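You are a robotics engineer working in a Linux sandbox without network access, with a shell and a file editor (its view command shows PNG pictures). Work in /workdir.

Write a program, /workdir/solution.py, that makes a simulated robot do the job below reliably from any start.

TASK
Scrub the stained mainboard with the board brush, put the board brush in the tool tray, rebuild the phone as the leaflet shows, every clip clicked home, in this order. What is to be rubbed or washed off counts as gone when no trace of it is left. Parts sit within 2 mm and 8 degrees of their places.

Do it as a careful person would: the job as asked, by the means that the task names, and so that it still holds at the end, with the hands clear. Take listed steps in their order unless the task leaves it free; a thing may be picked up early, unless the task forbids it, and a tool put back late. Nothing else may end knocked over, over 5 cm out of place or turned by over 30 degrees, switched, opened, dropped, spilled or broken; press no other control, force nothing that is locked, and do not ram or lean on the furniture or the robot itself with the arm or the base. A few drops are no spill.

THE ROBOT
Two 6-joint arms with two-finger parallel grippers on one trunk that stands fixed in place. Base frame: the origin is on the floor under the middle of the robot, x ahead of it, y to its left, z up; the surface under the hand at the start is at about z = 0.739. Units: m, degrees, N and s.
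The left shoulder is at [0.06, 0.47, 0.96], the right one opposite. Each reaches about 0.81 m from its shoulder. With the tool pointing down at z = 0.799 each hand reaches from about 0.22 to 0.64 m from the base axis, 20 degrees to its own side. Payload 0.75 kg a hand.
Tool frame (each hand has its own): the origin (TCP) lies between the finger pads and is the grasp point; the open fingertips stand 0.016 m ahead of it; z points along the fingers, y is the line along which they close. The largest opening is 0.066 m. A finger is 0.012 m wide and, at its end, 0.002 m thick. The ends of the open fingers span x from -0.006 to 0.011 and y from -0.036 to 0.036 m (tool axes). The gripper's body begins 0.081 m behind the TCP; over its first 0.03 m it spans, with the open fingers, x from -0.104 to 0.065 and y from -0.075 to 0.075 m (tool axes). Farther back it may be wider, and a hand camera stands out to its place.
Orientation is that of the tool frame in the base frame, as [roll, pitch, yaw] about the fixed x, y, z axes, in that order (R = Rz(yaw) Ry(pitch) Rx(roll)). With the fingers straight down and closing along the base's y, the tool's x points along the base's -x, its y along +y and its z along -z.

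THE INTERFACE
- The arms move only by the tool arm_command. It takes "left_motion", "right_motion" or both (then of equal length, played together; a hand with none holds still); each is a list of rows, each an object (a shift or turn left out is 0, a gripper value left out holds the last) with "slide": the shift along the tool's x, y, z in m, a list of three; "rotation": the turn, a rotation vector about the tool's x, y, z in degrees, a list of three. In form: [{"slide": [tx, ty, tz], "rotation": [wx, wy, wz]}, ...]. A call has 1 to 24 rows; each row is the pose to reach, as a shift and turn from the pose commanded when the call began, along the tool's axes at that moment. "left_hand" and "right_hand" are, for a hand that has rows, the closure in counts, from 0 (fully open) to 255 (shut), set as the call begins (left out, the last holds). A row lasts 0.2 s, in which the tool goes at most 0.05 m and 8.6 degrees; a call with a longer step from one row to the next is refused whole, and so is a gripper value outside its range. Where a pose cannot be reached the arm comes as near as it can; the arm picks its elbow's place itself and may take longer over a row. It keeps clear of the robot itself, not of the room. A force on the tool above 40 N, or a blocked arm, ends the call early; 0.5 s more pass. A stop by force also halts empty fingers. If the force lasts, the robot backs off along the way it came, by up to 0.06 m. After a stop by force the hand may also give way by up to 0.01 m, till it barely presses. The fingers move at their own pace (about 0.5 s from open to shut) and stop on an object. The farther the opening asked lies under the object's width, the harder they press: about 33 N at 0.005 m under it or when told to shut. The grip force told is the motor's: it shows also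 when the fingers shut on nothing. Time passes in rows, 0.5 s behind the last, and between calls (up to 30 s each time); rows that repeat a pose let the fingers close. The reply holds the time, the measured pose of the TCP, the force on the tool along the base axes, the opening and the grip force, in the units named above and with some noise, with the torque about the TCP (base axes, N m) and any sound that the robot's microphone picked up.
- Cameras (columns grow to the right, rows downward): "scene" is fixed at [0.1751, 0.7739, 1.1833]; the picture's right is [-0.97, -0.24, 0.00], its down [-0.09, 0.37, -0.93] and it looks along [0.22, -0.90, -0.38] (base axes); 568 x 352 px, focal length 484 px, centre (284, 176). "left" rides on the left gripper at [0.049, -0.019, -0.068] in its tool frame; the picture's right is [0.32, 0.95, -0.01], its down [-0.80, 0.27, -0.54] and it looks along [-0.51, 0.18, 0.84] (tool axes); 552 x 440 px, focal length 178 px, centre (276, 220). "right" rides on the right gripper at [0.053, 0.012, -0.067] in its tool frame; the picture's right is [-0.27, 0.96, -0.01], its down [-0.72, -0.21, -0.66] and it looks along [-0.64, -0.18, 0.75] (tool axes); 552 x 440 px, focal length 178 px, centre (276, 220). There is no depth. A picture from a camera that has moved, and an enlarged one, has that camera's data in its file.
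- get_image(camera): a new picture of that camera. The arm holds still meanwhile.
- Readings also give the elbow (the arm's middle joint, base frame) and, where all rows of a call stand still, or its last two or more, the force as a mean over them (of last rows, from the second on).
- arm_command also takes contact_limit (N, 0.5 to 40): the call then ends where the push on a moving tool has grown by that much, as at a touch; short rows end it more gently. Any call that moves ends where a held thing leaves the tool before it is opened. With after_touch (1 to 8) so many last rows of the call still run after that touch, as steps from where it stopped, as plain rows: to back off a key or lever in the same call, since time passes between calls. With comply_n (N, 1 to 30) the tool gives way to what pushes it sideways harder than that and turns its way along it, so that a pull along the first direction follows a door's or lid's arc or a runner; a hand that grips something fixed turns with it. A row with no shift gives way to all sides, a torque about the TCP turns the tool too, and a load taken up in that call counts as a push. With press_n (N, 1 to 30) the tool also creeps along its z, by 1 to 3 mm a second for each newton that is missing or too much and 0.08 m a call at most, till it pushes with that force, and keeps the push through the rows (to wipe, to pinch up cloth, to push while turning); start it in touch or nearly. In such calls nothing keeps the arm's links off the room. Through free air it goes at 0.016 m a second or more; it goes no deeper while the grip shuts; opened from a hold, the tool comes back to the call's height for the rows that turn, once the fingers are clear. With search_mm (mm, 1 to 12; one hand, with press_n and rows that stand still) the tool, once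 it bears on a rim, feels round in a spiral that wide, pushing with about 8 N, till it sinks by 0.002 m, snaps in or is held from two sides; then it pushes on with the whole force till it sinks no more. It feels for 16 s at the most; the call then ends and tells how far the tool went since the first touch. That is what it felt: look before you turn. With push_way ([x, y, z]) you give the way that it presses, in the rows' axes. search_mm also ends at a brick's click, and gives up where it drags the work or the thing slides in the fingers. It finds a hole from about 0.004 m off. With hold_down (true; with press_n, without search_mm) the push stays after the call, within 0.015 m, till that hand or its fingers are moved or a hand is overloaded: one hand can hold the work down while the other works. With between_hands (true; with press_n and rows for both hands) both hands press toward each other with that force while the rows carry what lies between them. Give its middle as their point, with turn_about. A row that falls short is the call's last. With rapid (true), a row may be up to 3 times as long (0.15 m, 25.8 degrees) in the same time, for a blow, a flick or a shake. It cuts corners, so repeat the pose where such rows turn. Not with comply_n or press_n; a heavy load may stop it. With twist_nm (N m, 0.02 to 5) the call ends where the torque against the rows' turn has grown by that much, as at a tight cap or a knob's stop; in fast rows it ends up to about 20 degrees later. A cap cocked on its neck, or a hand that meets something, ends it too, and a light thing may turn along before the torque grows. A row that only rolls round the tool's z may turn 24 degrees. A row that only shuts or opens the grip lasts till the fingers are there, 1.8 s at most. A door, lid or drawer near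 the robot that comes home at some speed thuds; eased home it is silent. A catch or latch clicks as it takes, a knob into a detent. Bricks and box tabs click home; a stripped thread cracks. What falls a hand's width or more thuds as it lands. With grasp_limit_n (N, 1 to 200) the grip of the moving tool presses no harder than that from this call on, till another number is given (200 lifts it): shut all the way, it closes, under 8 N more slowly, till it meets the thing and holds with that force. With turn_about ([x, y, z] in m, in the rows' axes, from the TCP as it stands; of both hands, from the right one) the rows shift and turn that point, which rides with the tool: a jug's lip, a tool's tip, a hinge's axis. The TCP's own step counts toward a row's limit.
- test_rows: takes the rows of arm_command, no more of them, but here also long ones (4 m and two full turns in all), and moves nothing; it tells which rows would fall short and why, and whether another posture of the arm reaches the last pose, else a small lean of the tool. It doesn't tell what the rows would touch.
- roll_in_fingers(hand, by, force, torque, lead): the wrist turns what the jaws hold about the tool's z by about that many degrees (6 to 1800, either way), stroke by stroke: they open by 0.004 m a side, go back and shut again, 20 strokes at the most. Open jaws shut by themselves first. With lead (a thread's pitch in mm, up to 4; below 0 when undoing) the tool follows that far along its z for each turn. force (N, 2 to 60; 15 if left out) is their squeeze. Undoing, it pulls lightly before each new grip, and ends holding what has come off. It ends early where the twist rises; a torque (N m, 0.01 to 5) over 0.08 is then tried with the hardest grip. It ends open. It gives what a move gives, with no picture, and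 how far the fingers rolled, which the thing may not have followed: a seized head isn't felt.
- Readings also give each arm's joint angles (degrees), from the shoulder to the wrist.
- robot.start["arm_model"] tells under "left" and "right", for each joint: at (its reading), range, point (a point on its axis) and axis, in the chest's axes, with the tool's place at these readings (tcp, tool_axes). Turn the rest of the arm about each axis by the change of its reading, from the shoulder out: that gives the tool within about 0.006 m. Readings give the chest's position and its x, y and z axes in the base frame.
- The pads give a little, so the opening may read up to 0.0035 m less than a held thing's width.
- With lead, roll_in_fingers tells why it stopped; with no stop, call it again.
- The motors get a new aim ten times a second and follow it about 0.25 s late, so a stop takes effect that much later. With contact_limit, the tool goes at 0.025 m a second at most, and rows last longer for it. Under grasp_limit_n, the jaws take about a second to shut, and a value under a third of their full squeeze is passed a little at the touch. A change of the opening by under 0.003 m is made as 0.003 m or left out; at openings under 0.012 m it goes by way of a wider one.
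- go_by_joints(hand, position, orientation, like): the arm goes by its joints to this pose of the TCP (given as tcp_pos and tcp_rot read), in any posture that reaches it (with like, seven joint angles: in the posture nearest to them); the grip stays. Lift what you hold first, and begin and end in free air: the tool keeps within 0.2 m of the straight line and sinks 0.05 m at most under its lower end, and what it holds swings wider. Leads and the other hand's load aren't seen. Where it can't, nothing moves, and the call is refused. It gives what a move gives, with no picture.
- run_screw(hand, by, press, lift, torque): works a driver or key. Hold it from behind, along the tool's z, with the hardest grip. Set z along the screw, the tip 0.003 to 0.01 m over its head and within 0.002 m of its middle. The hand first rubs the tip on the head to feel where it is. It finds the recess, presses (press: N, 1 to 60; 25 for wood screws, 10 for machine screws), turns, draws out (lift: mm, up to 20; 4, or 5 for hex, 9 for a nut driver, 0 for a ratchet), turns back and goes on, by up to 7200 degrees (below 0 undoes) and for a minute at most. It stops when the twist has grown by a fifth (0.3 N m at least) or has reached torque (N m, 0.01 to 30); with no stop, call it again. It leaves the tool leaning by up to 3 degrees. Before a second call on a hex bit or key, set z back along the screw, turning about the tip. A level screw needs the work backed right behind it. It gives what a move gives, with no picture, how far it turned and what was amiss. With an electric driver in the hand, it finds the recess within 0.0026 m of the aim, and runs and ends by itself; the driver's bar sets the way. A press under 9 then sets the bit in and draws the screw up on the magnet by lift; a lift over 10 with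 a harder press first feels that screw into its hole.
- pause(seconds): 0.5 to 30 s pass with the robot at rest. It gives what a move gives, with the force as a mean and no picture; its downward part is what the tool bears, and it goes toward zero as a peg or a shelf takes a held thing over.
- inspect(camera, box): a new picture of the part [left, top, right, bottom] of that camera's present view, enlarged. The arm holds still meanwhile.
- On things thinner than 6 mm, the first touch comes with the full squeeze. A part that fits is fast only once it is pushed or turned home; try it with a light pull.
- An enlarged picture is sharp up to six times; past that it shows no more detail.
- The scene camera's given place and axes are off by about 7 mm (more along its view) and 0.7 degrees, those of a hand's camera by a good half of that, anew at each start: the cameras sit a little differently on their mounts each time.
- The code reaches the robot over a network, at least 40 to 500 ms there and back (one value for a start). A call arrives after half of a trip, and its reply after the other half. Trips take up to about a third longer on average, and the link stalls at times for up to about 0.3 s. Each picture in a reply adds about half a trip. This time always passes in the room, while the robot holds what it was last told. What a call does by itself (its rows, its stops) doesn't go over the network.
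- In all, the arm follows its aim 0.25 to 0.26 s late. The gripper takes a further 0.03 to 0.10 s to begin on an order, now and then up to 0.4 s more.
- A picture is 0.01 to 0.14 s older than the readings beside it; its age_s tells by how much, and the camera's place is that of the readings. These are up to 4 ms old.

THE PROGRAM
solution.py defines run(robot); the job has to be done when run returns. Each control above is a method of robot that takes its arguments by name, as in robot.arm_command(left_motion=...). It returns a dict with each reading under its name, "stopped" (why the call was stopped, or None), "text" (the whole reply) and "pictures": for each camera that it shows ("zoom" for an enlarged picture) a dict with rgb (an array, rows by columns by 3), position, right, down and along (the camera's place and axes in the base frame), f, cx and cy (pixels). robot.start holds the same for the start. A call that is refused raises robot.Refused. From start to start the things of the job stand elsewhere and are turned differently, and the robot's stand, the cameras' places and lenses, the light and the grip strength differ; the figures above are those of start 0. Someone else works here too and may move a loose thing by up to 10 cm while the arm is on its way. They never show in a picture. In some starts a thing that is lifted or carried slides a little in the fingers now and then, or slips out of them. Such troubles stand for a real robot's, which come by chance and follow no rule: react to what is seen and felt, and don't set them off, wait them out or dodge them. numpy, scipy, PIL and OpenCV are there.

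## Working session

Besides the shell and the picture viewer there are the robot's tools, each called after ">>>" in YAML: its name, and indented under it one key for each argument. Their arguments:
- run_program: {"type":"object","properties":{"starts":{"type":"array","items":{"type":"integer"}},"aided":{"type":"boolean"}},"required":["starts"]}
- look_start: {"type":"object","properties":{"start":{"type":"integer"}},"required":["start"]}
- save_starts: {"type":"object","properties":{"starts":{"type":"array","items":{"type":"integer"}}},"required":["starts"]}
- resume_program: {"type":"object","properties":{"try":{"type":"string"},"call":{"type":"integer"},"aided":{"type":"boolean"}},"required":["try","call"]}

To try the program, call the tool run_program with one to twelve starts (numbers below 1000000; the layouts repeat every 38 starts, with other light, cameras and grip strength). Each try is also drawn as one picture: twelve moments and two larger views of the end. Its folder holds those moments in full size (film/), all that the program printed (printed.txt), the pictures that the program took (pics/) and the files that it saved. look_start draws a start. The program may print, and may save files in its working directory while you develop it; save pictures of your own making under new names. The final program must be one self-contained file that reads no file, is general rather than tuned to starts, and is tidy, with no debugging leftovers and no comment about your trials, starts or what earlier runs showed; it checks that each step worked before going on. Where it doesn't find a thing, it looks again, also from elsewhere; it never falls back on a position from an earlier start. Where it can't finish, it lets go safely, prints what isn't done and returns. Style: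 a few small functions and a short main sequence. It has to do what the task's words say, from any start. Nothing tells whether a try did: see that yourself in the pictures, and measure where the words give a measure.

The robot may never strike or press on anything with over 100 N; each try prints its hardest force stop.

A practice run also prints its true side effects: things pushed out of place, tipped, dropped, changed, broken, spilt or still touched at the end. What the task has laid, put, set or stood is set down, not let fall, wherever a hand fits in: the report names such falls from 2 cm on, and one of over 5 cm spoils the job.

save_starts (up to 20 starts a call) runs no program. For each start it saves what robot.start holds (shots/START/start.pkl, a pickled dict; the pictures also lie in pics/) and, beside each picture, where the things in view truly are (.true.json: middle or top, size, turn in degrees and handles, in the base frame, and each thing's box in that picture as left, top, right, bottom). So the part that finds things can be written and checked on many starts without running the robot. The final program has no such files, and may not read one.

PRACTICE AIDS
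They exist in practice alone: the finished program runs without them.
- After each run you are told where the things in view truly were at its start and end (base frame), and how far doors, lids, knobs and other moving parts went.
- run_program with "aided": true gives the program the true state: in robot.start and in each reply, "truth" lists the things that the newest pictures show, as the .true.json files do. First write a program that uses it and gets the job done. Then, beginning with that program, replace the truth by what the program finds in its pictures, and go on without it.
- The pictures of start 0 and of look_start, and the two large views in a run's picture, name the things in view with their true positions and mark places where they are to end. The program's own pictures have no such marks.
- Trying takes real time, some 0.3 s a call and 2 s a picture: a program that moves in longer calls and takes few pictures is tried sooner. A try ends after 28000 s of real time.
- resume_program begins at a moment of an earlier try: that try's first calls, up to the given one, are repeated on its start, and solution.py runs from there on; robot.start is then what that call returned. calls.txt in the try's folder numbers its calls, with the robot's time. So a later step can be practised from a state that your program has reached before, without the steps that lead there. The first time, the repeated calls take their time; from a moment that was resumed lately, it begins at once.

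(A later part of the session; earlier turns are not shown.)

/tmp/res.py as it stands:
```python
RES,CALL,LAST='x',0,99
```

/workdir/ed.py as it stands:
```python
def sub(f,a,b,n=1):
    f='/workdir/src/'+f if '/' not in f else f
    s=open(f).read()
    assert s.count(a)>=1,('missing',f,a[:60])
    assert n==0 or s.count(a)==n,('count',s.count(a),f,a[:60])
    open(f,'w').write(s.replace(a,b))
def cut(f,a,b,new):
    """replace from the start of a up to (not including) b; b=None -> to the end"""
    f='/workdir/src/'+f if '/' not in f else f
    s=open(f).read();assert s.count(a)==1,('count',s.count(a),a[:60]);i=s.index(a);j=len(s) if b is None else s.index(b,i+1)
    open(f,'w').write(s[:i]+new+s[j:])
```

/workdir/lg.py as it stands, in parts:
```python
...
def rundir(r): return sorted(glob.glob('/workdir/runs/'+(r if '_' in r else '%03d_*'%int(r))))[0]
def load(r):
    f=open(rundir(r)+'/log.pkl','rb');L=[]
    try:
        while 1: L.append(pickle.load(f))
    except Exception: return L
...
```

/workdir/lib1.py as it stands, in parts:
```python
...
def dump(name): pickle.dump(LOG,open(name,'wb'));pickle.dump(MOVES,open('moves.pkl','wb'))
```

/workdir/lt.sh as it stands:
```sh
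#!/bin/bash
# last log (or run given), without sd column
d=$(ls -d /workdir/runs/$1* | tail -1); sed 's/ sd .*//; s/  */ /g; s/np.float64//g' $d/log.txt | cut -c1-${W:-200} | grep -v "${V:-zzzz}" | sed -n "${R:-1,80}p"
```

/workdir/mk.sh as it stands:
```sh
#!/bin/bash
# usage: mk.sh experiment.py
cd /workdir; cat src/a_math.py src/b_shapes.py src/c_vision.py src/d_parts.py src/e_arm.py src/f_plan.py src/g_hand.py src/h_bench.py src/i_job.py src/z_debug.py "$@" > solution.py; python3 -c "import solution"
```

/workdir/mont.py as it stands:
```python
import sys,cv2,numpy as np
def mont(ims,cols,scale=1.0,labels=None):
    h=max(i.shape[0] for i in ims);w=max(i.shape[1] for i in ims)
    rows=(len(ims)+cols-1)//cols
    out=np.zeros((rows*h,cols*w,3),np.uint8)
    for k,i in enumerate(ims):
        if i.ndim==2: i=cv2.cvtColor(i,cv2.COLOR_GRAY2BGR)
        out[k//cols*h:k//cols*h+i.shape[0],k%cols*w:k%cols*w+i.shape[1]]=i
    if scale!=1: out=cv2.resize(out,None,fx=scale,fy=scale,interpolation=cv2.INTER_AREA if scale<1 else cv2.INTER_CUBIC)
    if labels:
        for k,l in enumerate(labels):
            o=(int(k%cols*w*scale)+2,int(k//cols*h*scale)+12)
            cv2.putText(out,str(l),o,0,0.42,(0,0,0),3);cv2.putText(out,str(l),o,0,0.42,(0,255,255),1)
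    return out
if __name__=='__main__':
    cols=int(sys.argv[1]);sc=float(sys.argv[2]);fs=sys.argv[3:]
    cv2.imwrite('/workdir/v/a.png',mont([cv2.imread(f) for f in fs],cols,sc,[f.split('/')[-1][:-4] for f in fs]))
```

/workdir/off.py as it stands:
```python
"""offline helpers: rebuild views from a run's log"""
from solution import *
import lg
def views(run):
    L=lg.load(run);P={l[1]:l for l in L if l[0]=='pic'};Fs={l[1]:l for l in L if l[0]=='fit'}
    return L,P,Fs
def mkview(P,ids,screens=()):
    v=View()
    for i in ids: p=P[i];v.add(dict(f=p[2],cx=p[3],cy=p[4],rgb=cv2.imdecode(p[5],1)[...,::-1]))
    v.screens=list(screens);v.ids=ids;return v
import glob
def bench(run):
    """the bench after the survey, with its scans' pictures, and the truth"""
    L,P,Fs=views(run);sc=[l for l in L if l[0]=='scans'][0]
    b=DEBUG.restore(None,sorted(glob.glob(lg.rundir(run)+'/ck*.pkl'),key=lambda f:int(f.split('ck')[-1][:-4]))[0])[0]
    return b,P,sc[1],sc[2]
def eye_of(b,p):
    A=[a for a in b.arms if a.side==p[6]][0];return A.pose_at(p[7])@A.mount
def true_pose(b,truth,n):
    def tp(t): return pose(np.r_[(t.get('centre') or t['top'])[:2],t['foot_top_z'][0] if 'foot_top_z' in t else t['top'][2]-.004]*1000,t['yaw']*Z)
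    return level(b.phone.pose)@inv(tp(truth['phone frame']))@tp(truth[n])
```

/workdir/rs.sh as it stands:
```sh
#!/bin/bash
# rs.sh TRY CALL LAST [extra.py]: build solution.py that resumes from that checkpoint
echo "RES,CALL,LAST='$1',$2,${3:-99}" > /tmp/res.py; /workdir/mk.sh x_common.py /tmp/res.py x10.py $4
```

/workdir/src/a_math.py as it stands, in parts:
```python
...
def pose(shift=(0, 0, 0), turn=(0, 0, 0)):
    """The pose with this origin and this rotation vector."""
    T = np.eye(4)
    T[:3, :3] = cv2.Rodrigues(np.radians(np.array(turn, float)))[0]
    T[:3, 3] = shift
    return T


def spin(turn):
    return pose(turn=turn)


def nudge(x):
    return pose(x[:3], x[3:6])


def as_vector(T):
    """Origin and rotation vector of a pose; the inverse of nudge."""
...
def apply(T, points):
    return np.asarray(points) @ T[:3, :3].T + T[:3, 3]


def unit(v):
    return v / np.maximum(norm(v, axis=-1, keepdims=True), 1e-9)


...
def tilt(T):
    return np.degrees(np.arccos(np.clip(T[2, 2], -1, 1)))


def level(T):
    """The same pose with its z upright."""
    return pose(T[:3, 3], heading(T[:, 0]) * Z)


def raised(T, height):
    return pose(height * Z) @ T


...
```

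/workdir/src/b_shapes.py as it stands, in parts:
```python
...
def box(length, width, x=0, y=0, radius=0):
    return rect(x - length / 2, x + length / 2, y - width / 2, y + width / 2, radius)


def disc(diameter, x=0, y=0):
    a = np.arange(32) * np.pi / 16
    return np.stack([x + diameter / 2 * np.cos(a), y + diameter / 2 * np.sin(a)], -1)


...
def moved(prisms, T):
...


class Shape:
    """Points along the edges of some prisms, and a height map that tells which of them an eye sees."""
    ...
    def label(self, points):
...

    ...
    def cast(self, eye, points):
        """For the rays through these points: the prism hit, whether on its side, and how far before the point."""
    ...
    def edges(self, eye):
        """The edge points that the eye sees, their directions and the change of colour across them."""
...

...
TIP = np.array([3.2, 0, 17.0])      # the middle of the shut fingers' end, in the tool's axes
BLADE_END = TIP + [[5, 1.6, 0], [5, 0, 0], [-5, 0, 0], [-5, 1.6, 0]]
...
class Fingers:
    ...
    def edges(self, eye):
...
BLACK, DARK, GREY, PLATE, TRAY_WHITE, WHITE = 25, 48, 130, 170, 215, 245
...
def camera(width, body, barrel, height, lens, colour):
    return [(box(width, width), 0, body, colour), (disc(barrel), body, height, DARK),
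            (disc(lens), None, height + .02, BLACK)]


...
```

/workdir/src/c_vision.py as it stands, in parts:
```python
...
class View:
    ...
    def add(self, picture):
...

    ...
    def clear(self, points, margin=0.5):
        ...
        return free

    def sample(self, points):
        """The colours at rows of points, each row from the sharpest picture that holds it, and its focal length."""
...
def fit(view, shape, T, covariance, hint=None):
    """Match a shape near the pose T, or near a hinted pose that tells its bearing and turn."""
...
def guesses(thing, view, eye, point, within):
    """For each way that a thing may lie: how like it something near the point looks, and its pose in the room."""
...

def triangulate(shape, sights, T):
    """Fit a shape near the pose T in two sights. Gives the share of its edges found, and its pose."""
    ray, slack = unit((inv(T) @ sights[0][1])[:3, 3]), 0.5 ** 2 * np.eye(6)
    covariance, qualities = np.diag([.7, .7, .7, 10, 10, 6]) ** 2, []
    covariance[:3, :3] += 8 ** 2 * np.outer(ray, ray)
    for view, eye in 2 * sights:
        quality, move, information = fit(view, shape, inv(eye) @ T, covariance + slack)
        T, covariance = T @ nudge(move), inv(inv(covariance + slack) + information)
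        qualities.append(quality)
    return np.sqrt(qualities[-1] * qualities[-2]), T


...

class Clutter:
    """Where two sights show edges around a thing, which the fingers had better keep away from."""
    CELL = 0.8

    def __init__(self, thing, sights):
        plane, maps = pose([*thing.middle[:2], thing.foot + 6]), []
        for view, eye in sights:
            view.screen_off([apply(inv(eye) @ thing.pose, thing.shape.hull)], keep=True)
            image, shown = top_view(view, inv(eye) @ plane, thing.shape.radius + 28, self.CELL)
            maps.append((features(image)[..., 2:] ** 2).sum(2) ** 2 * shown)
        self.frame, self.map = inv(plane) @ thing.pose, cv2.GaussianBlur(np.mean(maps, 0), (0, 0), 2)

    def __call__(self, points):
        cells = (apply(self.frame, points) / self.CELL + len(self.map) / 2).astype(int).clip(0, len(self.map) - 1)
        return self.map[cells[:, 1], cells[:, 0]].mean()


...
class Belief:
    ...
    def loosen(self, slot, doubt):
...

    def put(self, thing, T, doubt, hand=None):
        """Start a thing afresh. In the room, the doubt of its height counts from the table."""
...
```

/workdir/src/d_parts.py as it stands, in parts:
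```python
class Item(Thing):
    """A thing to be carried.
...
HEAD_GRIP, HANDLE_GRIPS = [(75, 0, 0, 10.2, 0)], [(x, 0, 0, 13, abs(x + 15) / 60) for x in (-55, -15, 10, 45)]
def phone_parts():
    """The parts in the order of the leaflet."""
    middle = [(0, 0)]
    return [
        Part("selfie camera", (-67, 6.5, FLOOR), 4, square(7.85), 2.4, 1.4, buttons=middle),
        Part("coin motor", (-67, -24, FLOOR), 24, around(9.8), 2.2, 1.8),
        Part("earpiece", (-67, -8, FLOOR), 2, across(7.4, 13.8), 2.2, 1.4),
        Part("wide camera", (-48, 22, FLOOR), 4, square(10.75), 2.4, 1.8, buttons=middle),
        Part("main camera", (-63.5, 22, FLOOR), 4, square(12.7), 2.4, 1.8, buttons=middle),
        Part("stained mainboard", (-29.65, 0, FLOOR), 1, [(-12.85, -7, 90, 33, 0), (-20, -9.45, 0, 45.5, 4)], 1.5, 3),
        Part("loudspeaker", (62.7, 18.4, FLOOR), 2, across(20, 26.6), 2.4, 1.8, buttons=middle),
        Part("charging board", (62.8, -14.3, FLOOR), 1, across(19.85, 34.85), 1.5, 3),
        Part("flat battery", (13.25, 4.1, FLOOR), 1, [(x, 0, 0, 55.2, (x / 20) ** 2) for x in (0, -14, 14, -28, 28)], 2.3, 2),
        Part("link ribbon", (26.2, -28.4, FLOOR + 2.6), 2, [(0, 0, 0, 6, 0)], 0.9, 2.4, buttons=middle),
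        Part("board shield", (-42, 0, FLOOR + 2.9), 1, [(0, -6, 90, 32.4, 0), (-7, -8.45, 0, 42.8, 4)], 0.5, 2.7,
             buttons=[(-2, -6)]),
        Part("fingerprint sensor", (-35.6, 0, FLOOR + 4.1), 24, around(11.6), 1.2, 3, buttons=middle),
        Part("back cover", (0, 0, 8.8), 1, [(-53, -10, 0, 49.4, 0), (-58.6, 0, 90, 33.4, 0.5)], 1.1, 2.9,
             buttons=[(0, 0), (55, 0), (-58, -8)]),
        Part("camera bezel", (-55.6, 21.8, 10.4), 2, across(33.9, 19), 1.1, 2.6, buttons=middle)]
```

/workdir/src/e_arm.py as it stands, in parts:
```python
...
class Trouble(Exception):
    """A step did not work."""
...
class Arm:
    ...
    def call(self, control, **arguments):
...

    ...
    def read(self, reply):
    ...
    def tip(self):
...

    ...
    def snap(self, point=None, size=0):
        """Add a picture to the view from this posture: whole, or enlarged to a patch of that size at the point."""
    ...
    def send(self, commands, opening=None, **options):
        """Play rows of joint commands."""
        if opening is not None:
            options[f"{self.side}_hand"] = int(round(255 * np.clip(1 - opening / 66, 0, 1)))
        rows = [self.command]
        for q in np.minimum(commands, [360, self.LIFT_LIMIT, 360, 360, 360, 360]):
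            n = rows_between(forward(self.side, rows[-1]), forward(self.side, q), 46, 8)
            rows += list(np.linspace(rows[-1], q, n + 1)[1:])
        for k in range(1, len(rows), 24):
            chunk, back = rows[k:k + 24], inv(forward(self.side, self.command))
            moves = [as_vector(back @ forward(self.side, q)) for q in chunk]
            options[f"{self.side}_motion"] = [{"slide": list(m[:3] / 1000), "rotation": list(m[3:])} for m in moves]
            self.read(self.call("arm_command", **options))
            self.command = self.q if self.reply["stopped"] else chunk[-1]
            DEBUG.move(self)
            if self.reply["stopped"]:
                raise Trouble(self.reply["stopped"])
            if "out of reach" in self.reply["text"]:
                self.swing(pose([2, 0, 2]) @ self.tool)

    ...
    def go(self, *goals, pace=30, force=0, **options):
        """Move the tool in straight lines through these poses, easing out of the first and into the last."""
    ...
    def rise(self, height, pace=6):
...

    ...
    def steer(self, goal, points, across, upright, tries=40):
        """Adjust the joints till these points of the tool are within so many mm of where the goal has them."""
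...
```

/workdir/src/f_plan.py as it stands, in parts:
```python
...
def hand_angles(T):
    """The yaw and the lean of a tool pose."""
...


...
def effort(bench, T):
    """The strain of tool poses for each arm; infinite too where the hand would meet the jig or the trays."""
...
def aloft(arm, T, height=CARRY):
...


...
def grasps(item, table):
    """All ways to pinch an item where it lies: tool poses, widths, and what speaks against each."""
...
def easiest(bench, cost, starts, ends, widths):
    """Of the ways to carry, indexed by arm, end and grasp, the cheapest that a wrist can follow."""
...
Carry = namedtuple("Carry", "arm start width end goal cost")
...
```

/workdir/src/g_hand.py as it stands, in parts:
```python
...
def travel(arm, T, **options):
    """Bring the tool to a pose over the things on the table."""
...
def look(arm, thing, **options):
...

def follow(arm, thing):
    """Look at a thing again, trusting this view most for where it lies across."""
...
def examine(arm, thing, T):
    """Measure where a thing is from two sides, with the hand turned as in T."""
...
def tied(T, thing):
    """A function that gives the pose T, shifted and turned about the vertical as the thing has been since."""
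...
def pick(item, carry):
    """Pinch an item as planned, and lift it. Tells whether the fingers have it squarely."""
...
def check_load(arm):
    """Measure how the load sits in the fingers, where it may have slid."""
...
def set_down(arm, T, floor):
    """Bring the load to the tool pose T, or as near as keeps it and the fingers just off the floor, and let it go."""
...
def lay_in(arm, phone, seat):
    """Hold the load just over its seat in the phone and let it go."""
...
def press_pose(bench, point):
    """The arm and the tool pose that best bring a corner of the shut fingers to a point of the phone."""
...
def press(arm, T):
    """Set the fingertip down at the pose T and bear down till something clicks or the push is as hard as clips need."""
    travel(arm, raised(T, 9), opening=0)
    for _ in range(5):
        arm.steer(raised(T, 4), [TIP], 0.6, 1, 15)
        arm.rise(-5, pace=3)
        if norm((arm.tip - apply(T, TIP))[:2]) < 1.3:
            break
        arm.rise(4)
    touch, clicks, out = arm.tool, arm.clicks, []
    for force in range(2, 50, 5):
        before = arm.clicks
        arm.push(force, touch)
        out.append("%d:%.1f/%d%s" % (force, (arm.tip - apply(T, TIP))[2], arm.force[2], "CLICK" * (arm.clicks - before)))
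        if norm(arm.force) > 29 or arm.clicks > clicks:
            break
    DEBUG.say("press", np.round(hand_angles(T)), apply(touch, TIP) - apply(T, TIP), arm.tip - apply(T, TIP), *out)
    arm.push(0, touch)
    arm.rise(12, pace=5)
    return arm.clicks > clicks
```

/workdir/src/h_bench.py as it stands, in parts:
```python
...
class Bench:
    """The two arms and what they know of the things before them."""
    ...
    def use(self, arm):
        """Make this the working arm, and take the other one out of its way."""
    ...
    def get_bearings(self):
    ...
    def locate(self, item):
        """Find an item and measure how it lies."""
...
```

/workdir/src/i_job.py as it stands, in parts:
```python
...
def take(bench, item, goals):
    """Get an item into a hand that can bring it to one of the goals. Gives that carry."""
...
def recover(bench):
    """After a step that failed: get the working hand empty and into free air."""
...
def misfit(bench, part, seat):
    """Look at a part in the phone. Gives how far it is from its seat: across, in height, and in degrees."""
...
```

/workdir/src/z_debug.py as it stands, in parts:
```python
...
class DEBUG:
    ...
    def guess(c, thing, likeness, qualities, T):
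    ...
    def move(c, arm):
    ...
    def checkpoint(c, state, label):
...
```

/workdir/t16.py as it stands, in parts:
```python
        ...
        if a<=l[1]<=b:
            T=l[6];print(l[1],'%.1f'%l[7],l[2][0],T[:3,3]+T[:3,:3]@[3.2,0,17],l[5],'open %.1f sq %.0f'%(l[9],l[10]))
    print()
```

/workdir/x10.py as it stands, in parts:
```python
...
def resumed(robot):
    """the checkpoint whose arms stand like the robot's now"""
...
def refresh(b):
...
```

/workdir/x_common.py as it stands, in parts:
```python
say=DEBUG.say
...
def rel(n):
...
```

```bash
cd /workdir && cat ed.py x_common.py && python3 - <<'E'
from ed import *
sub('e_arm','''            if self.reply["stopped"]:
                raise Trouble(self.reply["stopped"])
''','''            if self.reply["stopped"] and (self.load or "left the tool" not in self.reply["stopped"]):
                raise Trouble(self.reply["stopped"])
            if self.reply["stopped"]:
                return self.send(rows[k:])
''')
E
cat > x11.py <<'E'

def pick2(item, carry, push, grip):
    arm, width, grasp = carry.arm, carry.width, tied(carry.start, item)
    pads = TIP + np.c_[box(10, width), np.zeros(4)]
    examine(arm, item, grasp())
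    above = 3 + apply(item.pose, item.shape.points)[:, 2].max() - apply(grasp(), BLADE_END)[:, 2].min()
    arm.go(aloft(arm, grasp()), raised(grasp(), above + 2), opening=width + 8)
    follow(arm, item)
    arm.steer(raised(grasp(), above), pads, 0.9, 2, 15)
    arm.rise(apply(grasp(), TIP)[2] - arm.tip[2] + 0.5, pace=4)
    arm.push(max(6,push), arm.tool)
    arm.push(push, arm.tool)
    follow(arm, item)
    held, height = inv(arm.tool) @ item.pose, arm.tip[2]
    ends=apply(arm.tool,pads)[:,2]-arm.belief.table
    f=arm.force[2]
    arm.grip(0, 9, grasp_limit_n=grip)
    o=arm.opening
    if arm.opening < 0.5 * min(width, 12):
        raise Trouble(f"missed {ends} {f}")
    arm.belief.put(item, held, [1, 1, .3, 1, 1, 2], arm)
    arm.load = item
    look(arm, item)
    p0=item.pose
    DEBUG.say('TRY grip',ends,'f',f,'open %.1f sq %.0f'%(o,arm.squeeze))
    arm.push(0,arm.tool)
    arm.rise(14)
    check_load(arm);p1=item.pose
    T=arm.tool
    for k in range(3):
        arm.go(*[pose([0,0,dz])@pose(apply(T,TIP),a*Z)@pose(-apply(T,TIP))@T for dz,a in ((15,10),(0,-10))],T)
        arm.steer(T,pads,0.01,0.01,12)
    check_load(arm)
    DEBUG.say('TRY held',as_vector(inv(p0)@p1),as_vector(inv(p0)@item.pose),arm.opening)
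    set_down(arm,grasp0[0],arm.belief.table)
grasp0=[None]
def table_test(robot):
    b=Bench(robot);b.get_bearings()
    import os
    st=int(os.getcwd().split('start')[-1])
    k,lean={40:(10,0),44:(10,20),56:(10,0),54:(10,20),42:(12,10),52:(13,10),57:(9,10)}[st]
    item=b.parts[k];b.locate(item)
    stops=b.stops(item)
    starts,widths,against=grasps(item,b.belief.table)
    ends=stops[:,None]@inv(level(item.pose))@starts
    c=easiest(b,(effort(b,starts)+against)[:,None]+effort(b,ends),starts,ends,widths)
    b.use(c.arm);pick(item,c);set_down(c.arm,c.end,b.belief.table)
    V=[(8,6),(0.5,15),(8,15),(0.5,6),(15,8),(8,200),(8,3)]
    for push,grip in V if st%4==0 else V[::-1]:
        DEBUG.checkpoint((b,0),'')
        try:
            b.locate(item)
            starts,widths,against=grasps(item,b.belief.table)
            cost=effort(b,starts)+against+np.array([abs(abs(hand_angles(T)[1])-lean) for T in starts])/2
            a,g=np.unravel_index(cost.argmin(),cost.shape);arm=b.use(b.arms[a]);grasp0[0]=starts[g]
            DEBUG.say('TRY',item.name,'push',push,'grip',grip,arm.side,np.round(hand_angles(starts[g])),widths[g])
            pick2(item,Carry(arm,starts[g],widths[g],starts[g],0,0),push,grip)
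        except Trouble as t:
            DEBUG.say('TRY FAIL',str(t)[:70]);recover(b)
def press2(b,part,seat,button):
    phone=b.phone
    point = apply(phone.pose @ seat, [*button, part.shape.tops[part.shape.label(np.array(button, float))]])
    arm, T = press_pose(b, point+0.5*Z)
    aim = tied(T, phone)
    try: examine(b.use(arm), phone, T)
    except Trouble as t: DEBUG.say(t)
    T=raised(aim(),-.5)
    travel(arm, raised(T, 9), opening=0)
    arm.steer(raised(T, 4), [TIP], 0.6, 1, 15)
    arm.rise(-5, pace=3)
    touch, clicks, out = arm.tool, arm.clicks, []
    for force in range(2, 50, 5):
        before = arm.clicks
        arm.push(force, touch)
        out.append("%d:%.1f/%d%s" % (force, (arm.tip - apply(T, TIP))[2], arm.force[2], "CLICK" * (arm.clicks - before)))
        if arm.clicks>before: arm.snap(point,120);out.append(str(DEBUG.rel(part.name)))
        if norm(arm.force) > 27: break
    DEBUG.say("press",part.name,button, np.round(hand_angles(T)), apply(touch, TIP) - apply(T, TIP), arm.tip - apply(T, TIP), *out)
    arm.push(0, touch)
    arm.rise(12, pace=5)
    b.belief.loosen(phone.slot, [.5, .5, 0, 0, 0, .4])
    for _ in range(3 if arm.clicks>clicks else 1):
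        arm.snap(point,120);DEBUG.say('  now',*DEBUG.rel(part.name),*DEBUG.rel('board shield'))
        if arm.clicks>clicks: arm.read(arm.call('pause',seconds=4));DEBUG.move(arm)
def clip_test(robot):
    b,k0=resumed(robot);refresh(b);phone=b.phone
    for k,buttons in ((10,[(1.3,-4),(11,25),(-11,-25),(11,-25),(-11,9)]),(11,[(0,0)]),(12,[(0,0),(60,25),(-60,-25),(60,-25),(-30,28)]),(13,[(0,0),(13,0)])):
        part=b.parts[k]
        DEBUG.checkpoint((b,k),part.name)
        carry = take(b, part, [phone.pose @ seat for seat in part.seats])
        seat = part.seats[carry.goal]
        lay_in(carry.arm, phone, seat)
        misfit(b, part, seat)
        DEBUG.checkpoint((b,k),'laid')
        phone.shape = Shape(phone.shape.prisms + moved(part.shape.prisms, seat))
        for button in buttons: press2(b,part,seat,button)
        misfit(b, part, seat)
def main(robot):
    (clip_test if robot.start['time_s']>1 else table_test)(robot)
E
./rs.sh 037_start35 1656 99 x11.py && python3 -c "import solution"
```

```text
def sub(f,a,b,n=1):
    f='/workdir/src/'+f if '/' not in f else f
    s=open(f).read()
    assert s.count(a)>=1,('missing',f,a[:60])
    assert n==0 or s.count(a)==n,('count',s.count(a),f,a[:60])
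    open(f,'w').write(s.replace(a,b))
def cut(f,a,b,new):
    """replace from the start of a up to (not including) b; b=None -> to the end"""
    f='/workdir/src/'+f if '/' not in f else f
    s=open(f).read();assert s.count(a)==1,('count',s.count(a),a[:60]);i=s.index(a);j=len(s) if b is None else s.index(b,i+1)
    open(f,'w').write(s[:i]+new+s[j:])

say=DEBUG.say
def tpose(n):
    t=DEBUG.truth[n];return pose(np.r_[t['centre'][:2],t['foot_top_z'][0]]*1000,t['yaw']*Z)
def rel(n):
    t=DEBUG.truth[n];return np.round(as_vector(inv(tpose('phone frame'))@tpose(n))[[0,1,2,5]],1),'tilt',t['tilt'],'h',round(1000*(t['foot_top_z'][1]-t['foot_top_z'][0]))
Traceback (most recent call last):
  File "<stdin>", line 2, in <module>
  File "/workdir/ed.py", line 3, in sub
    s=open(f).read()
      ~~~~^^^
FileNotFoundError: [Errno 2] No such file or directory: '/workdir/src/e_arm'
```

>>> resume_program:
  try: "037_start35"
  call: 1656
  aided: true

```text
start 35: the program ran to its end; ended at 3171 s after 700 calls; force stops 0; side effects: none; picture: runs/038_start35/film.png
truly, at the start (base frame, m): board brush middle [0.285, -0.037, 0.74], turned -112.0 degrees; stained mainboard middle [0.471, 0.143, 0.746], turned -100.0 degrees; tool tray top [0.224, -0.307, 0.736], turned -99.0 degrees; earpiece middle [0.561, -0.005, 0.747], turned -100.0 degrees; charging board middle [0.497, 0.065, 0.747], turned 86.0 degrees; flat battery middle [0.386, -0.388, 0.747], turned -96.0 degrees; wide camera middle [0.465, 0.001, 0.739], turned 36.0 degrees; loudspeaker middle [0.434, 0.07, 0.747], turned -116.0 degrees; link ribbon middle [0.305, -0.376, 0.746], turned 84.0 degrees; board shield middle [0.321, -0.494, 0.746], turned 62.0 degrees; fingerprint sensor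 middle [0.429, 0.016, 0.746], turned 88.0 degrees; back cover middle [0.457, -0.449, 0.749], turned 76.0 degrees; camera bezel middle [0.387, -0.5, 0.746], turned 77.0 degrees; small parts tray middle [0.507, 0.086, 0.739], turned -100.0 degrees; phone frame middle [0.414, -0.167, 0.756], turned -88.0 degrees; phone jig middle [0.414, -0.167, 0.745], turned -88.0 degrees
truly, at the end (base frame, m): board brush middle [0.227, -0.311, 0.744], turned -99.0 degrees; stained mainboard middle [0.413, -0.138, 0.756], turned -88.0 degrees; tool tray top [0.224, -0.307, 0.736], turned -99.0 degrees; earpiece middle [0.403, -0.101, 0.757], turned 92.0 degrees; charging board middle [0.401, -0.23, 0.757], turned -91.0 degrees; wide camera middle [0.434, -0.119, 0.758], turned 2.0 degrees; loudspeaker middle [0.434, -0.229, 0.757], turned -88.0 degrees; board shield middle [0.412, -0.125, 0.759], turned -88.0 degrees; fingerprint sensor middle [0.412, -0.131, 0.761], turned 90.0 degrees; back cover middle [0.413, -0.167, 0.761], turned -88.0 degrees; camera bezel middle [0.434, -0.111, 0.763], turned 87.0 degrees; phone frame middle [0.413, -0.167, 0.756], turned -88.0 degrees; phone jig middle [0.414, -0.167, 0.745], turned -88.0 degrees; phone leaflet middle [0.685, -0.223, 0.864], turned -101.0 degrees; small parts tray middle [0.51, 0.085, 0.739], turned -100.0 degrees; tool tray middle [0.224, -0.307, 0.742], turned -99.0 degrees
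```

```bash
cd /workdir; sed -i "s#f='/workdir/src/'+f if#f='/workdir/src/'+f.replace('.py','')+'.py' if#" ed.py; V='steer\| fit \|cal \|rub\|INSPECT\|before\|hover\|guess' R=1,200 W=180 ./lt.sh 038_start35 | head -90
```

```text
[1656 0s] CHECKPOINT board shield
[1668 2285s] plan board shield right direct [-27. 0.] [-177. 0.] 32.4 cost 2.2
[1685 2309s] opening 31.7 of 32.4, rose 19.9
[1728 2359s] misfit board shield 2 [-0.12 -0.01 1.99 -0.25 -0.26 -0.07] [-42. 0.5 8. -0. ] tilt 0
[1728 2359s] CHECKPOINT laid
[1742 2383s] TEXT ['heard: snap']
[1747 2388s] press board shield (1.3, -4) [45. 12.] [0.3 0.25 1.56] [-0.39 -0.3 0.6 ] 2:1.6/6 7:1.5/10 12:0.6/12CLICK (array([-42. , 0.5, 6. , -0. ]), 'tilt', 0) 17:0.4/15 22:0.4/2
[1751 2391s] now [-42. 0.5 6. -0. ] tilt 0 [-42. 0.5 6. -0. ] tilt 0
[1753 2397s] now [-42. 0.5 6. -0. ] tilt 0 [-42. 0.5 6. -0. ] tilt 0
[1755 2403s] now [-42. 0.5 6. -0. ] tilt 0 [-42. 0.5 6. -0. ] tilt 0
[1773 2431s] press board shield (11, 25) [ 15. -12.] [-0.19 -0.45 0.95] [0.84 0.14 0.48] 2:0.9/6 7:0.6/11 12:0.6/15 17:0.5/20 22:0.5/26 27:0.5/32
[1777 2434s] now [-42. 0.5 6. -0. ] tilt 0 [-42. 0.5 6. -0. ] tilt 0
[1798 2461s] press board shield (-11, -25) [15. 12.] [-0.97 -0.52 0.85] [-1.75 -0.89 0.41] 2:0.9/6 7:0.7/10 12:0.7/12 17:0.6/17 22:0.3/23 27:0.4/28
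[1802 2464s] now [-42. 0.5 6. -0. ] tilt 0 [-42. 0.5 6. -0. ] tilt 0
[1822 2491s] press board shield (11, -25) [45. 12.] [-1.01 0.05 1. ] [-1.09 -0.38 0.81] 2:1.0/4 7:0.8/9 12:0.7/11 17:0.8/14 22:0.8/19 27:0.7/24 32:0.8/26
[1826 2494s] now [-42. 0.5 6. -0. ] tilt 0 [-42. 0.5 6. -0. ] tilt 0
[1842 2516s] press board shield (-11, 9) [ 45. -12.] [-1.59 -1.18 0.91] [-1.31 -0.77 0.6 ] 2:0.9/6 7:0.8/10 12:0.6/17 17:0.6/22 22:0.6/28
[1846 2519s] now [-42. -0.5 6. -0. ] tilt 0 [-42. -0.5 6. -0. ] tilt 0
[1854 2527s] misfit board shield 2 [-0.39 0.07 1.18 0.31 -0.19 -0.33] [-42. -0.5 6. -0. ] tilt 0
[1854 2527s] CHECKPOINT fingerprint sensor
[1866 2549s] plan fingerprint sensor right direct [62. 15.] [63. 15.] 11.6 cost 0.7
[1884 2575s] opening 11.0 of 11.6, rose 20.7
[1914 2605s] misfit fingerprint sensor 2 [ 0.25 0.95 1.3 -0.65 0.31 0.37] [-36. -0.7 9. 179. ] tilt 0
[1914 2605s] CHECKPOINT laid
[1927 2624s] TEXT ['heard: snap']
[1934 2632s] press fingerprint sensor (0, 0) [45. 12.] [ 0.38 -0.76 1.55] [ 0.1 -1.72 0.58] 2:1.8/5 7:0.7/9CLICK (array([-36. , 0.3, 8. , 179. ]), 'tilt', 1) 12:0.5/13 17:0.5/16 22
[1938 2635s] now [-36. 0.3 8. 178. ] tilt 0 [-42. -0.5 6. -0. ] tilt 0
[1940 2641s] now [-36. 0.3 8. 178. ] tilt 0 [-42. -0.5 6. -0. ] tilt 0
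[1942 2646s] now [-36. 0.3 8. 178. ] tilt 0 [-42. -0.5 6. -0. ] tilt 0
[1951 2658s] misfit fingerprint sensor 2 [ 0.11 0.41 0.42 -0.84 0.84 0.14] [-36. 0.3 8. 178. ] tilt 0
[1951 2658s] CHECKPOINT back cover
[1963 2683s] plan back cover right direct [-103. -10.] [-267. -10.] 49.4 cost 1.7
[1988 2718s] opening 47.9 of 49.4, rose 21.6
[2080 2814s] misfit back cover 2 [ 0.52 0.33 1.6 -0.19 0.02 -0.11] [ 0. 0. 9. -0.] tilt 0
[2080 2814s] CHECKPOINT laid
[2096 2837s] TEXT ['heard: snap']
[2099 2840s] press back cover (0, 0) [45. 12.] [-1.19 -1.37 -0.11] [-1.68 -2.29 -1.39] 2:-0.1/4 7:-0.3/7 12:-0.4/13 17:-0.6/17 22:-1.5/18CLICK (array([-0., 0., 8., -0.]), 'tilt', 0
[2103 2843s] now [ 0. 0. 8. -0.] tilt 0 [-43. -0.5 6. -0. ] tilt 0
[2105 2849s] now [ 0. 0. 8. -0.] tilt 0 [-43. -0.5 6. -0. ] tilt 0
[2107 2854s] now [ 0. 0. 8. -0.] tilt 0 [-43. -0.5 6. -0. ] tilt 0
[2128 2884s] press back cover (60, 25) [ 30. -12.] [-2.01 -1.66 -0.91] [-1.18 -1.09 -1.44] 2:-0.9/5 7:-1.2/11 12:-1.4/16 17:-1.3/23 22:-1.4/27
[2132 2887s] now [ 0. 0. 8. -0.] tilt 0 [-43. -0.5 6. -1. ] tilt 0
[2150 2911s] press back cover (-60, -25) [ 45. -12.] [-1.18 -0.9 -0.14] [-0.66 -0.1 -1. ] 2:-0.1/4 7:-0.7/11 12:-1.0/16 17:-1.0/20 22:-1.1/25 27:-1.0/30
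[2154 2914s] now [ 0. 0. 8. -0.] tilt 0 [-42. 0.5 6. -1. ] tilt 0
[2171 2936s] press back cover (60, -25) [ 30. -12.] [-0.3 -0.28 -0.5 ] [ 0.48 0.19 -1.18] 2:-0.6/6 7:-0.9/10 12:-1.0/15 17:-1.1/21 22:-1.2/27
[2175 2939s] now [ 0. 0. 8. -0.] tilt 0 [-42. -0.5 6. -1. ] tilt 0
[2196 2967s] press back cover (-30, 28) [45. 12.] [-0.22 -0.47 -0.5 ] [-0.87 -1.31 -0.43] 2:-0.6/7 7:-0.5/9 12:-0.6/12 17:-0.6/14 22:-0.6/20 27:-0.5/24 32:-0.4/28
[2200 2970s] now [-0. 0. 8. -0.] tilt 0 [-42. 0.5 6. -0. ] tilt 0
[2208 2978s] misfit back cover 2 [ 0.17 -0.3 0.9 -0.02 0.2 0.22] [-0. 0. 8. -0.] tilt 0
[2208 2978s] CHECKPOINT camera bezel
[2220 3000s] plan camera bezel right direct [-12. 0.] [ 2. -0.] 33.9 cost 0.3
[2241 3029s] opening 33.3 of 33.9, rose 21.0
[2299 3087s] misfit camera bezel 2 [ 0.05 -0.35 1.22 -0.52 0.02 -0.2 ] [-56.2 23. 11. 180. ] tilt 0
[2299 3087s] CHECKPOINT laid
[2316 3113s] press camera bezel (0, 0) [-270. -12.] [-0.13 -0.72 -1.84] [-0.68 -0.1 -3.28] 2:-2.0/5 7:-2.9/11 12:-3.1/16 17:-3.3/23 22:-3.3/27
[2320 3116s] now [-57.2 23. 26. 177. ] tilt 1 [-42. 0.5 6. -0. ] tilt 0
[2338 3142s] TEXT ['heard: snap']
[2339 3142s] press camera bezel (13, 0) [44. 12.] [-0.15 0.06 0.41] [-0.49 -0.81 -0.95] 2:0.1/4 7:-0.7/10 12:-0.8/12 17:-0.8/16 22:-0.9/20 27:-0.5/25 32:-0.8/29CLICK (array([-55.2,
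[2343 3145s] now [-55.2 22.9 10. 175. ] tilt 0 [-42. 0.5 6. -0. ] tilt 0
[2345 3152s] now [-55.2 22.9 10. 175. ] tilt 0 [-42. 0.5 6. -0. ] tilt 0
[2347 3157s] now [-55.2 22.9 10. 175. ] tilt 0 [-42. 0.5 6. -0. ] tilt 0
[2356 3169s] misfit camera bezel 2 [ 0.01 -0.15 -0.02 -0.49 -0.17 -4.66] [-55.2 22.9 10. 175. ] tilt 0
```

```bash
cd /workdir
python3 - <<'E'
from ed import *
sub('e_arm','''            if self.reply["stopped"]:
                raise Trouble(self.reply["stopped"])
''','''            if self.reply["stopped"] and (self.load or "left the tool" not in self.reply["stopped"]):
                raise Trouble(self.reply["stopped"])
            if self.reply["stopped"]:
                return self.send(rows[k:])
''')
E
cat t15.py t10.py; cat src/a_math.py | head -75; grep -c INSPECT runs/03[1-8]*/log.txt
```

```text
"""replay the inspections of runs: t15.py RUN [name filter]"""
from off import *
import sys
DEBUG.say=lambda *a:0
def replay(run,flt='',only=None):
    L,P,F=views(run);b,_=DEBUG.restore(None,sorted(glob.glob(lg.rundir(run)+'/ck*.pkl'))[-1])
    parts={p.name:p for p in phone_parts()};txt={int(l.split()[3]):l for l in open(lg.rundir(run)+'/log.txt') if 'INSPECT' in l}
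    for n,f in F.items():
        if f[-1]=='inspect' and flt in f[2] and f[2] in parts and (not only or n in only):
            sights=[(mkview(P,i,s),e) for i,s,e in zip(f[3],f[4],f[5])];t=time.time()
            sc,T=recognise(parts[f[2]],sights,f[6],20)
            print(n,f[2],txt[n].split(' score')[0][-4:],'%.2f'%sc,np.round(T[:3,3]-b.belief.table*Z,1),'tilt %.0f'%tilt(T),txt[n].split('true')[-1].strip()[:30],'%.1fs'%(time.time()-t))
if __name__=='__main__': replay(sys.argv[1],*sys.argv[2:3])
from off import *
import re,sys
from mont import mont
ims=[];parts={p.name:p for p in phone_parts()}
for s in (19,20,26,53):
    r='030_start%d'%s;b,P,sc,tr=bench(r)
    for m in re.finditer(r'\] (\w+ camera) pics to (\d+) (\d+)',open(lg.rundir(r)+'/log.txt').read()):
        S=[(mkview(P,[i]),P[i][8]) for i in (int(m[2])-1,int(m[2]))];p=parts[m[1]];t0=time.time()
        pt=np.r_[np.array(tr[m[1]]['centre'][:2])*1000,b.belief.table+10]
        sc,T=recognise(p,S,pt,15);g=DEBUG.guesses[-1];t0=time.time()-t0
        o=parts['wide camera' if m[1][0]=='m' else 'main camera'];so=recognise(o,S,pt,15)[0]
        print(s,m[1][0],m[3],'score %.2f'%sc,g[0],g[1],'tilt',g[2],'low %.1f'%(apply(T,p.shape.points)[:,2].min()-b.belief.table),'other %.2f'%so,'%.1fs'%t0)
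        for v,e in S: ims.append(draw_fit(v,p.shape,inv(e)@T,None,160,'%d %s %d'%(s,m[3],g[2])))
cv2.imwrite('v/a.png',mont(ims,10,1))
from collections import namedtuple
from itertools import product
from operator import itemgetter

import cv2
import numpy as np
from numpy.linalg import inv, norm
from scipy import fft
from scipy.ndimage import gaussian_filter1d
from scipy.spatial.transform import Rotation

# ---------------------------------------------------------------- geometry
# Lengths are in mm, angles in degrees, poses are 4 x 4 matrices.

X, Y, Z = np.eye(3)
first = itemgetter(0)


def pose(shift=(0, 0, 0), turn=(0, 0, 0)):
    """The pose with this origin and this rotation vector."""
    T = np.eye(4)
    T[:3, :3] = cv2.Rodrigues(np.radians(np.array(turn, float)))[0]
    T[:3, 3] = shift
    return T


def spin(turn):
    return pose(turn=turn)


def nudge(x):
    return pose(x[:3], x[3:6])


def as_vector(T):
    """Origin and rotation vector of a pose; the inverse of nudge."""
    R = T[:3, :3]
    w = np.array([R[2, 1] - R[1, 2], R[0, 2] - R[2, 0], R[1, 0] - R[0, 1]]) / 2
    if np.trace(R) < 0:
        return np.r_[T[:3, 3], Rotation.from_matrix(R).as_rotvec(degrees=True)]
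    angle = np.arctan2(norm(w), (np.trace(R) - 1) / 2)
    return np.concatenate([T[:3, 3], np.degrees(w / np.sinc(angle / np.pi))])


def apply(T, points):
    return np.asarray(points) @ T[:3, :3].T + T[:3, 3]


def unit(v):
    return v / np.maximum(norm(v, axis=-1, keepdims=True), 1e-9)


def heading(v):
    return np.degrees(np.arctan2(v[1], v[0]))


def wrap(angle, period=360):
    return (angle + period / 2) % period - period / 2


def tilt(T):
    return np.degrees(np.arccos(np.clip(T[2, 2], -1, 1)))


def level(T):
    """The same pose with its z upright."""
    return pose(T[:3, 3], heading(T[:, 0]) * Z)


def raised(T, height):
    return pose(height * Z) @ T


def between(A, B, t):
    """The pose at the fraction t of the straight way from A to B."""
runs/031_start35/log.txt:14
runs/031_start36/log.txt:82
runs/032_start35/log.txt:2
runs/033_start35/log.txt:2
runs/034_start0/log.txt:8
runs/034_start35/log.txt:8
runs/034_start36/log.txt:8
runs/034_start6/log.txt:10
runs/035_start36/log.txt:14
runs/036_start36/log.txt:14
runs/037_start2/log.txt:70
runs/037_start35/log.txt:44
runs/037_start36/log.txt:55
runs/037_start6/log.txt:80
runs/038_start35/log.txt:8
```

```bash
cd /workdir && python3 - <<'E'
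from ed import *
cut('c_vision','def triangulate(','class Clutter:','''def triangulate(shape, sights, T, doubt=(.7, .7, .7, 10, 10, 6), depth=4):
    """Fit a shape near the pose T in several sights. Gives the share of its edges found, and its pose."""
    ray, slack = np.r_[depth * unit((inv(T) @ sights[0][1])[:3, 3]), 0, 0, 0], 0.5 ** 2 * np.eye(6)
    covariance, qualities = np.diag(doubt) ** 2, []
    for view, eye in 2 * sights:
        covariance = covariance + slack + np.outer(ray, ray) * (len(qualities) < 2)
        quality, move, information = fit(view, shape, inv(eye) @ T, covariance)
        T, covariance = T @ nudge(move), inv(inv(covariance) + information)
        qualities.append(quality)
    return np.prod(qualities[len(sights):]) ** (1 / len(sights)), T


def off_colour(shape, sights, T):
    """How far the colours that some sights show on a shape at the pose T are from its own."""
    points, misses = np.concatenate(np.linspace(shape.hull, shape.hull.mean(0), 5)[1:]), [[0]]
    for view, eye in sights:
        seen = apply(inv(eye) @ T, points)
        labels, sides, _ = shape.cast((inv(T) @ eye)[:3, 3], points)
        colours, focal = view.sample(seen[:, None])
        own = shape.colours[labels]
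        miss = np.log(colours[:, 0]) - np.nan_to_num(own, nan=np.log(PLATE))
        light, hue = miss.mean(1) + 0.3 * sides, np.ptp(miss, axis=1)
        misses.append(((abs(light) - 0.6).clip(0, 1) + (hue - 0.3).clip(0, 1))[(labels > 0) & (focal > 0) & view.clear(seen)])
    return np.concatenate(misses).mean()


def recognise(thing, sights, point, within):
    """A score for the pose near the point that explains two sights best, and that pose. A sight is a view and its eye."""
    def evidence(result):
        likeness, quality, T = result
        shown, usual = (len(shape.edges(eye)[0]) for eye in ((inv(T) @ sights[0][1])[:3, 3], np.array([20, 30, 150])))
        return likeness + (quality - 0.3) * min(1, shown / usual) - off_colour(shape, sights, T)

    shape, eyes = thing.shape, np.array([eye[:3, 3] for _, eye in sights])
    both = [guesses(thing, *sight, point, within) for sight in sights]
    rays = [apply(max(found, key=first)[1], shape.face * Z) for found in both] - eyes
    stretch, gap = np.linalg.lstsq(rays.T * [1, -1], eyes[1] - eyes[0], rcond=None)[:2]
    found = [(likeness, pose((gap.sum() < 16) * (stretch[k] - 1) * rays[k]) @ T, sights[::1 - 2 * k])
             for k in (0, 1) for likeness, T in both[k]]
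    found = sorted(found, key=lambda guess: (tilt(guess[1]) > 1, -guess[0]))[:6]
    likeness, quality, T = max(((likeness, *triangulate(shape, order, T)) for likeness, T, order in found), key=evidence)
    if thing.fold == 4:
        quality, T = max((triangulate(shape, sights, T @ spin(yaw * Z)) for yaw in range(0, 90, 15)), key=first)
    DEBUG.guess(thing, likeness, quality, T)
    return likeness + quality - off_colour(shape, sights, T), T


''')
sub('b_shapes','''(disc(lens), None, height + .02, BLACK)]''','''(disc(lens), None, height + .02, 36)]''')
E
./mk.sh x_common.py
cat > t17.py <<'E'
"""replay all inspections of runs, with rivals -> pickle"""
from off import *
import sys,re
DEBUG.say=lambda *a:0
def cases(run):
    L,P,F=views(run);txt={int(l.split()[3]):l for l in open(lg.rundir(run)+'/log.txt') if 'INSPECT' in l}
    for n,f in F.items():
        if f[-1]=='inspect':
            m=re.search(r'true \[(.*?)\] (\d+)',txt[n]);tp=np.array(m[1].split(),float) if m else np.full(2,9999.)
            yield n,f[2],[(mkview(P,i,s),e) for i,s,e in zip(f[3],f[4],f[5])],f[6],'h280' in txt[n],tp,int(m[2]) if m else -1,P[f[3][0][0]][11],float(txt[n].split('score')[1].split()[0])
def items():
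    d={p.name:p for p in phone_parts()};d['board brush']=Item("board brush", 1, HEAD_GRIP, 11, 5);return d
if __name__=='__main__':
    I=items()
    for run in sys.argv[1:]:
        out=[];seen=set()
        for n,name,S,pt,high,tp,tt,table,old in cases(run):
            pos=norm(pt[:2]-tp)<22+I[name].shape.radius/4
            rivals=[p for p in I.values() if p.small and I[name].small and pos and p.name!=name and (name,high) not in seen]
            if pos: seen.add((name,high))
            for p in [I[name]]+rivals:
                sc,T=recognise(p,S,pt,20);g=DEBUG.guesses[-1]
                out.append(dict(run=run,n=n,name=p.name,on=name if pos else '-',high=high,score=sc,like=g[0],q=float(g[1]),T=T,tilt=tilt(T),tt=tt,foot=apply(T,p.shape.hull)[:,2].min()-table,old=old))
        pickle.dump(out,open('/tmp/rec_%s.pkl'%run,'wb'))
E
time (OMP_NUM_THREADS=1 python3 t17.py 037_start2 037_start36 & OMP_NUM_THREADS=1 python3 t17.py 037_start6 037_start35; wait)
cat > t18.py <<'E'
import pickle,glob,numpy as np
R=sum((pickle.load(open(f,'rb')) for f in glob.glob('/tmp/rec_*.pkl')),[])
for name in dict.fromkeys(r['name'] for r in R):
    for high in (1,0):
        P=sorted([r for r in R if r['name']==name==r['on'] and r['high']==high],key=lambda r:r['score']);N=sorted([r for r in R if r['name']==name!=r['on'] and r['high']==high],key=lambda r:-r['score'])
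        f=lambda r:'%.2f(c%.2f t%d z%d)'%(r['score'],r['like']+r['q']-r['score'],r['tilt'],r['foot'])
        print(name[:9],'HL'[1-high],len(P),*map(f,P[:2]),'badtilt',[(r['run'][-2:],r['n'],round(r['tilt']),r['tt']) for r in P if abs(r['tilt']-r['tt'])>15][:3],'|',len(N),*[f(r)+r['on'][:4] for r in N[:2]])
E
python3 t18.py
```

```text
stained m H 4 0.24(c0.85 t2 z7) 0.48(c0.73 t1 z16) badtilt [] | 0
stained m L 10 0.50(c0.82 t0 z12) 0.59(c0.73 t0 z14) badtilt [] | 0
board bru H 4 1.13(c0.12 t1 z-1) 1.22(c0.15 t1 z-1) badtilt [] | 0
board bru L 13 1.08(c0.06 t2 z-1) 1.17(c0.09 t0 z-1) badtilt [] | 0
selfie ca H 4 1.22(c0.04 t2 z7) 1.34(c0.13 t2 z7) badtilt [] | 20 1.26(c0.02 t172 z0)wide 1.18(c0.03 t172 z4)wide
selfie ca L 9 1.41(c0.00 t0 z2) 1.44(c-0.00 t0 z1) badtilt [] | 17 1.06(c0.01 t174 z2)main 1.06(c0.02 t163 z0)wide
coin moto H 5 0.95(c0.15 t16 z9) 1.03(c0.12 t14 z11) badtilt [('t6', 78, 16, 0), ('36', 75, 154, 0)] | 33 1.22(c0.17 t168 z12)- 1.21(c0.15 t154 z10)fing
coin moto L 3 1.23(c0.03 t2 z13) 1.30(c0.07 t4 z11) badtilt [] | 26 1.29(c0.08 t49 z24)- 1.28(c0.10 t139 z15)-
earpiece H 4 1.58(c0.07 t1 z11) 1.58(c0.04 t0 z14) badtilt [] | 19 1.05(c0.05 t119 z5)self 1.04(c0.15 t84 z4)self
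earpiece L 6 1.57(c0.00 t0 z11) 1.59(c0.02 t0 z11) badtilt [] | 17 0.99(c0.06 t74 z4)self 0.93(c0.04 t45 z4)self
wide came H 6 1.38(c0.08 t2 z-2) 1.39(c0.10 t2 z9) badtilt [] | 19 0.92(c0.08 t10 z0)main 0.90(c0.11 t13 z-3)main
wide came L 6 1.25(c0.08 t2 z-3) 1.29(c0.08 t2 z-3) badtilt [] | 19 0.97(c0.07 t164 z-2)main 0.75(c0.22 t164 z-1)main
main came H 4 1.39(c0.04 t0 z-2) 1.41(c0.04 t1 z-4) badtilt [] | 29 1.17(c0.02 t86 z4)earp 1.06(c0.03 t93 z5)earp
main came L 6 0.96(c0.30 t1 z22) 1.11(c0.27 t0 z0) badtilt [] | 17 1.01(c0.01 t63 z0)earp 0.93(c0.04 t70 z-2)earp
fingerpri H 5 1.24(c0.17 t14 z11) 1.24(c0.18 t14 z11) badtilt [('35', 349, 175, 0)] | 55 0.87(c0.03 t143 z19)- 0.84(c0.02 t142 z12)-
fingerpri L 5 0.84(c0.41 t0 z29) 1.15(c0.35 t0 z13) badtilt [] | 19 0.77(c0.25 t161 z11)coin 0.73(c0.08 t18 z14)coin
loudspeak H 4 1.60(c0.01 t0 z11) 1.69(c0.02 t0 z8) badtilt [] | 0
loudspeak L 4 1.70(c-0.00 t0 z10) 1.74(c0.00 t0 z8) badtilt [] | 0
charging  H 4 0.66(c0.58 t0 z9) 0.92(c0.14 t0 z11) badtilt [] | 0
charging  L 5 0.80(c0.46 t0 z8) 0.89(c0.33 t0 z14) badtilt [] | 0
flat batt H 5 0.98(c0.19 t10 z20) 1.22(c0.10 t1 z13) badtilt [] | 5 0.54(c0.00 t9 z-6)- 0.53(c0.05 t1 z-9)-
flat batt L 9 1.06(c0.27 t1 z23) 1.10(c0.20 t6 z24) badtilt [] | 1 -0.29(c0.38 t8 z-6)-
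link ribb H 4 1.21(c0.30 t0 z11) 1.22(c0.25 t0 z12) badtilt [] | 2 0.03(c0.73 t10 z8)- -0.00(c0.83 t25 z10)-
link ribb L 6 0.40(c0.41 t28 z24) 1.18(c0.29 t1 z12) badtilt [('t2', 385, 29, 0)] | 0
board shi H 6 1.33(c0.01 t0 z9) 1.34(c0.02 t22 z5) badtilt [] | 0
board shi L 12 1.14(c0.16 t1 z13) 1.15(c0.10 t0 z27) badtilt [] | 2 0.35(c0.03 t9 z-1)- 0.29(c0.17 t2 z15)-
back cove H 2 1.40(c0.16 t0 z16) 1.55(c0.02 t0 z18) badtilt [] | 0
back cove L 6 1.18(c0.19 t0 z28) 1.18(c0.18 t1 z27) badtilt [] | 0
camera be H 2 1.25(c0.07 t1 z10) 1.81(c0.04 t1 z13) badtilt [] | 0
camera be L 6 1.74(c0.06 t1 z0) 1.75(c0.05 t1 z12) badtilt [] | 0
real	5m45.725s
user	11m9.402s
sys	0m7.148s
```

```bash
cd /workdir && sed -i 's/for s in (19,20,26,53)/for s in map(int,sys.argv[1:])/' t10.py && OMP_NUM_THREADS=1 python3 t10.py 19 20
```

```text
19 m 0 score 1.23 0.65 0.5935995772013659 tilt 1 low -0.0 other 0.60 3.2s
19 w 180 score 0.54 0.59 0.2368925781395396 tilt 118 low 1.2 other 0.53 2.6s
20 m 0 score 1.32 0.73 0.5968398384788832 tilt 2 low 3.3 other 0.91 3.0s
20 w 44 score 0.95 0.64 0.582972141241598 tilt 45 low 2.9 other 0.70 2.7s
```

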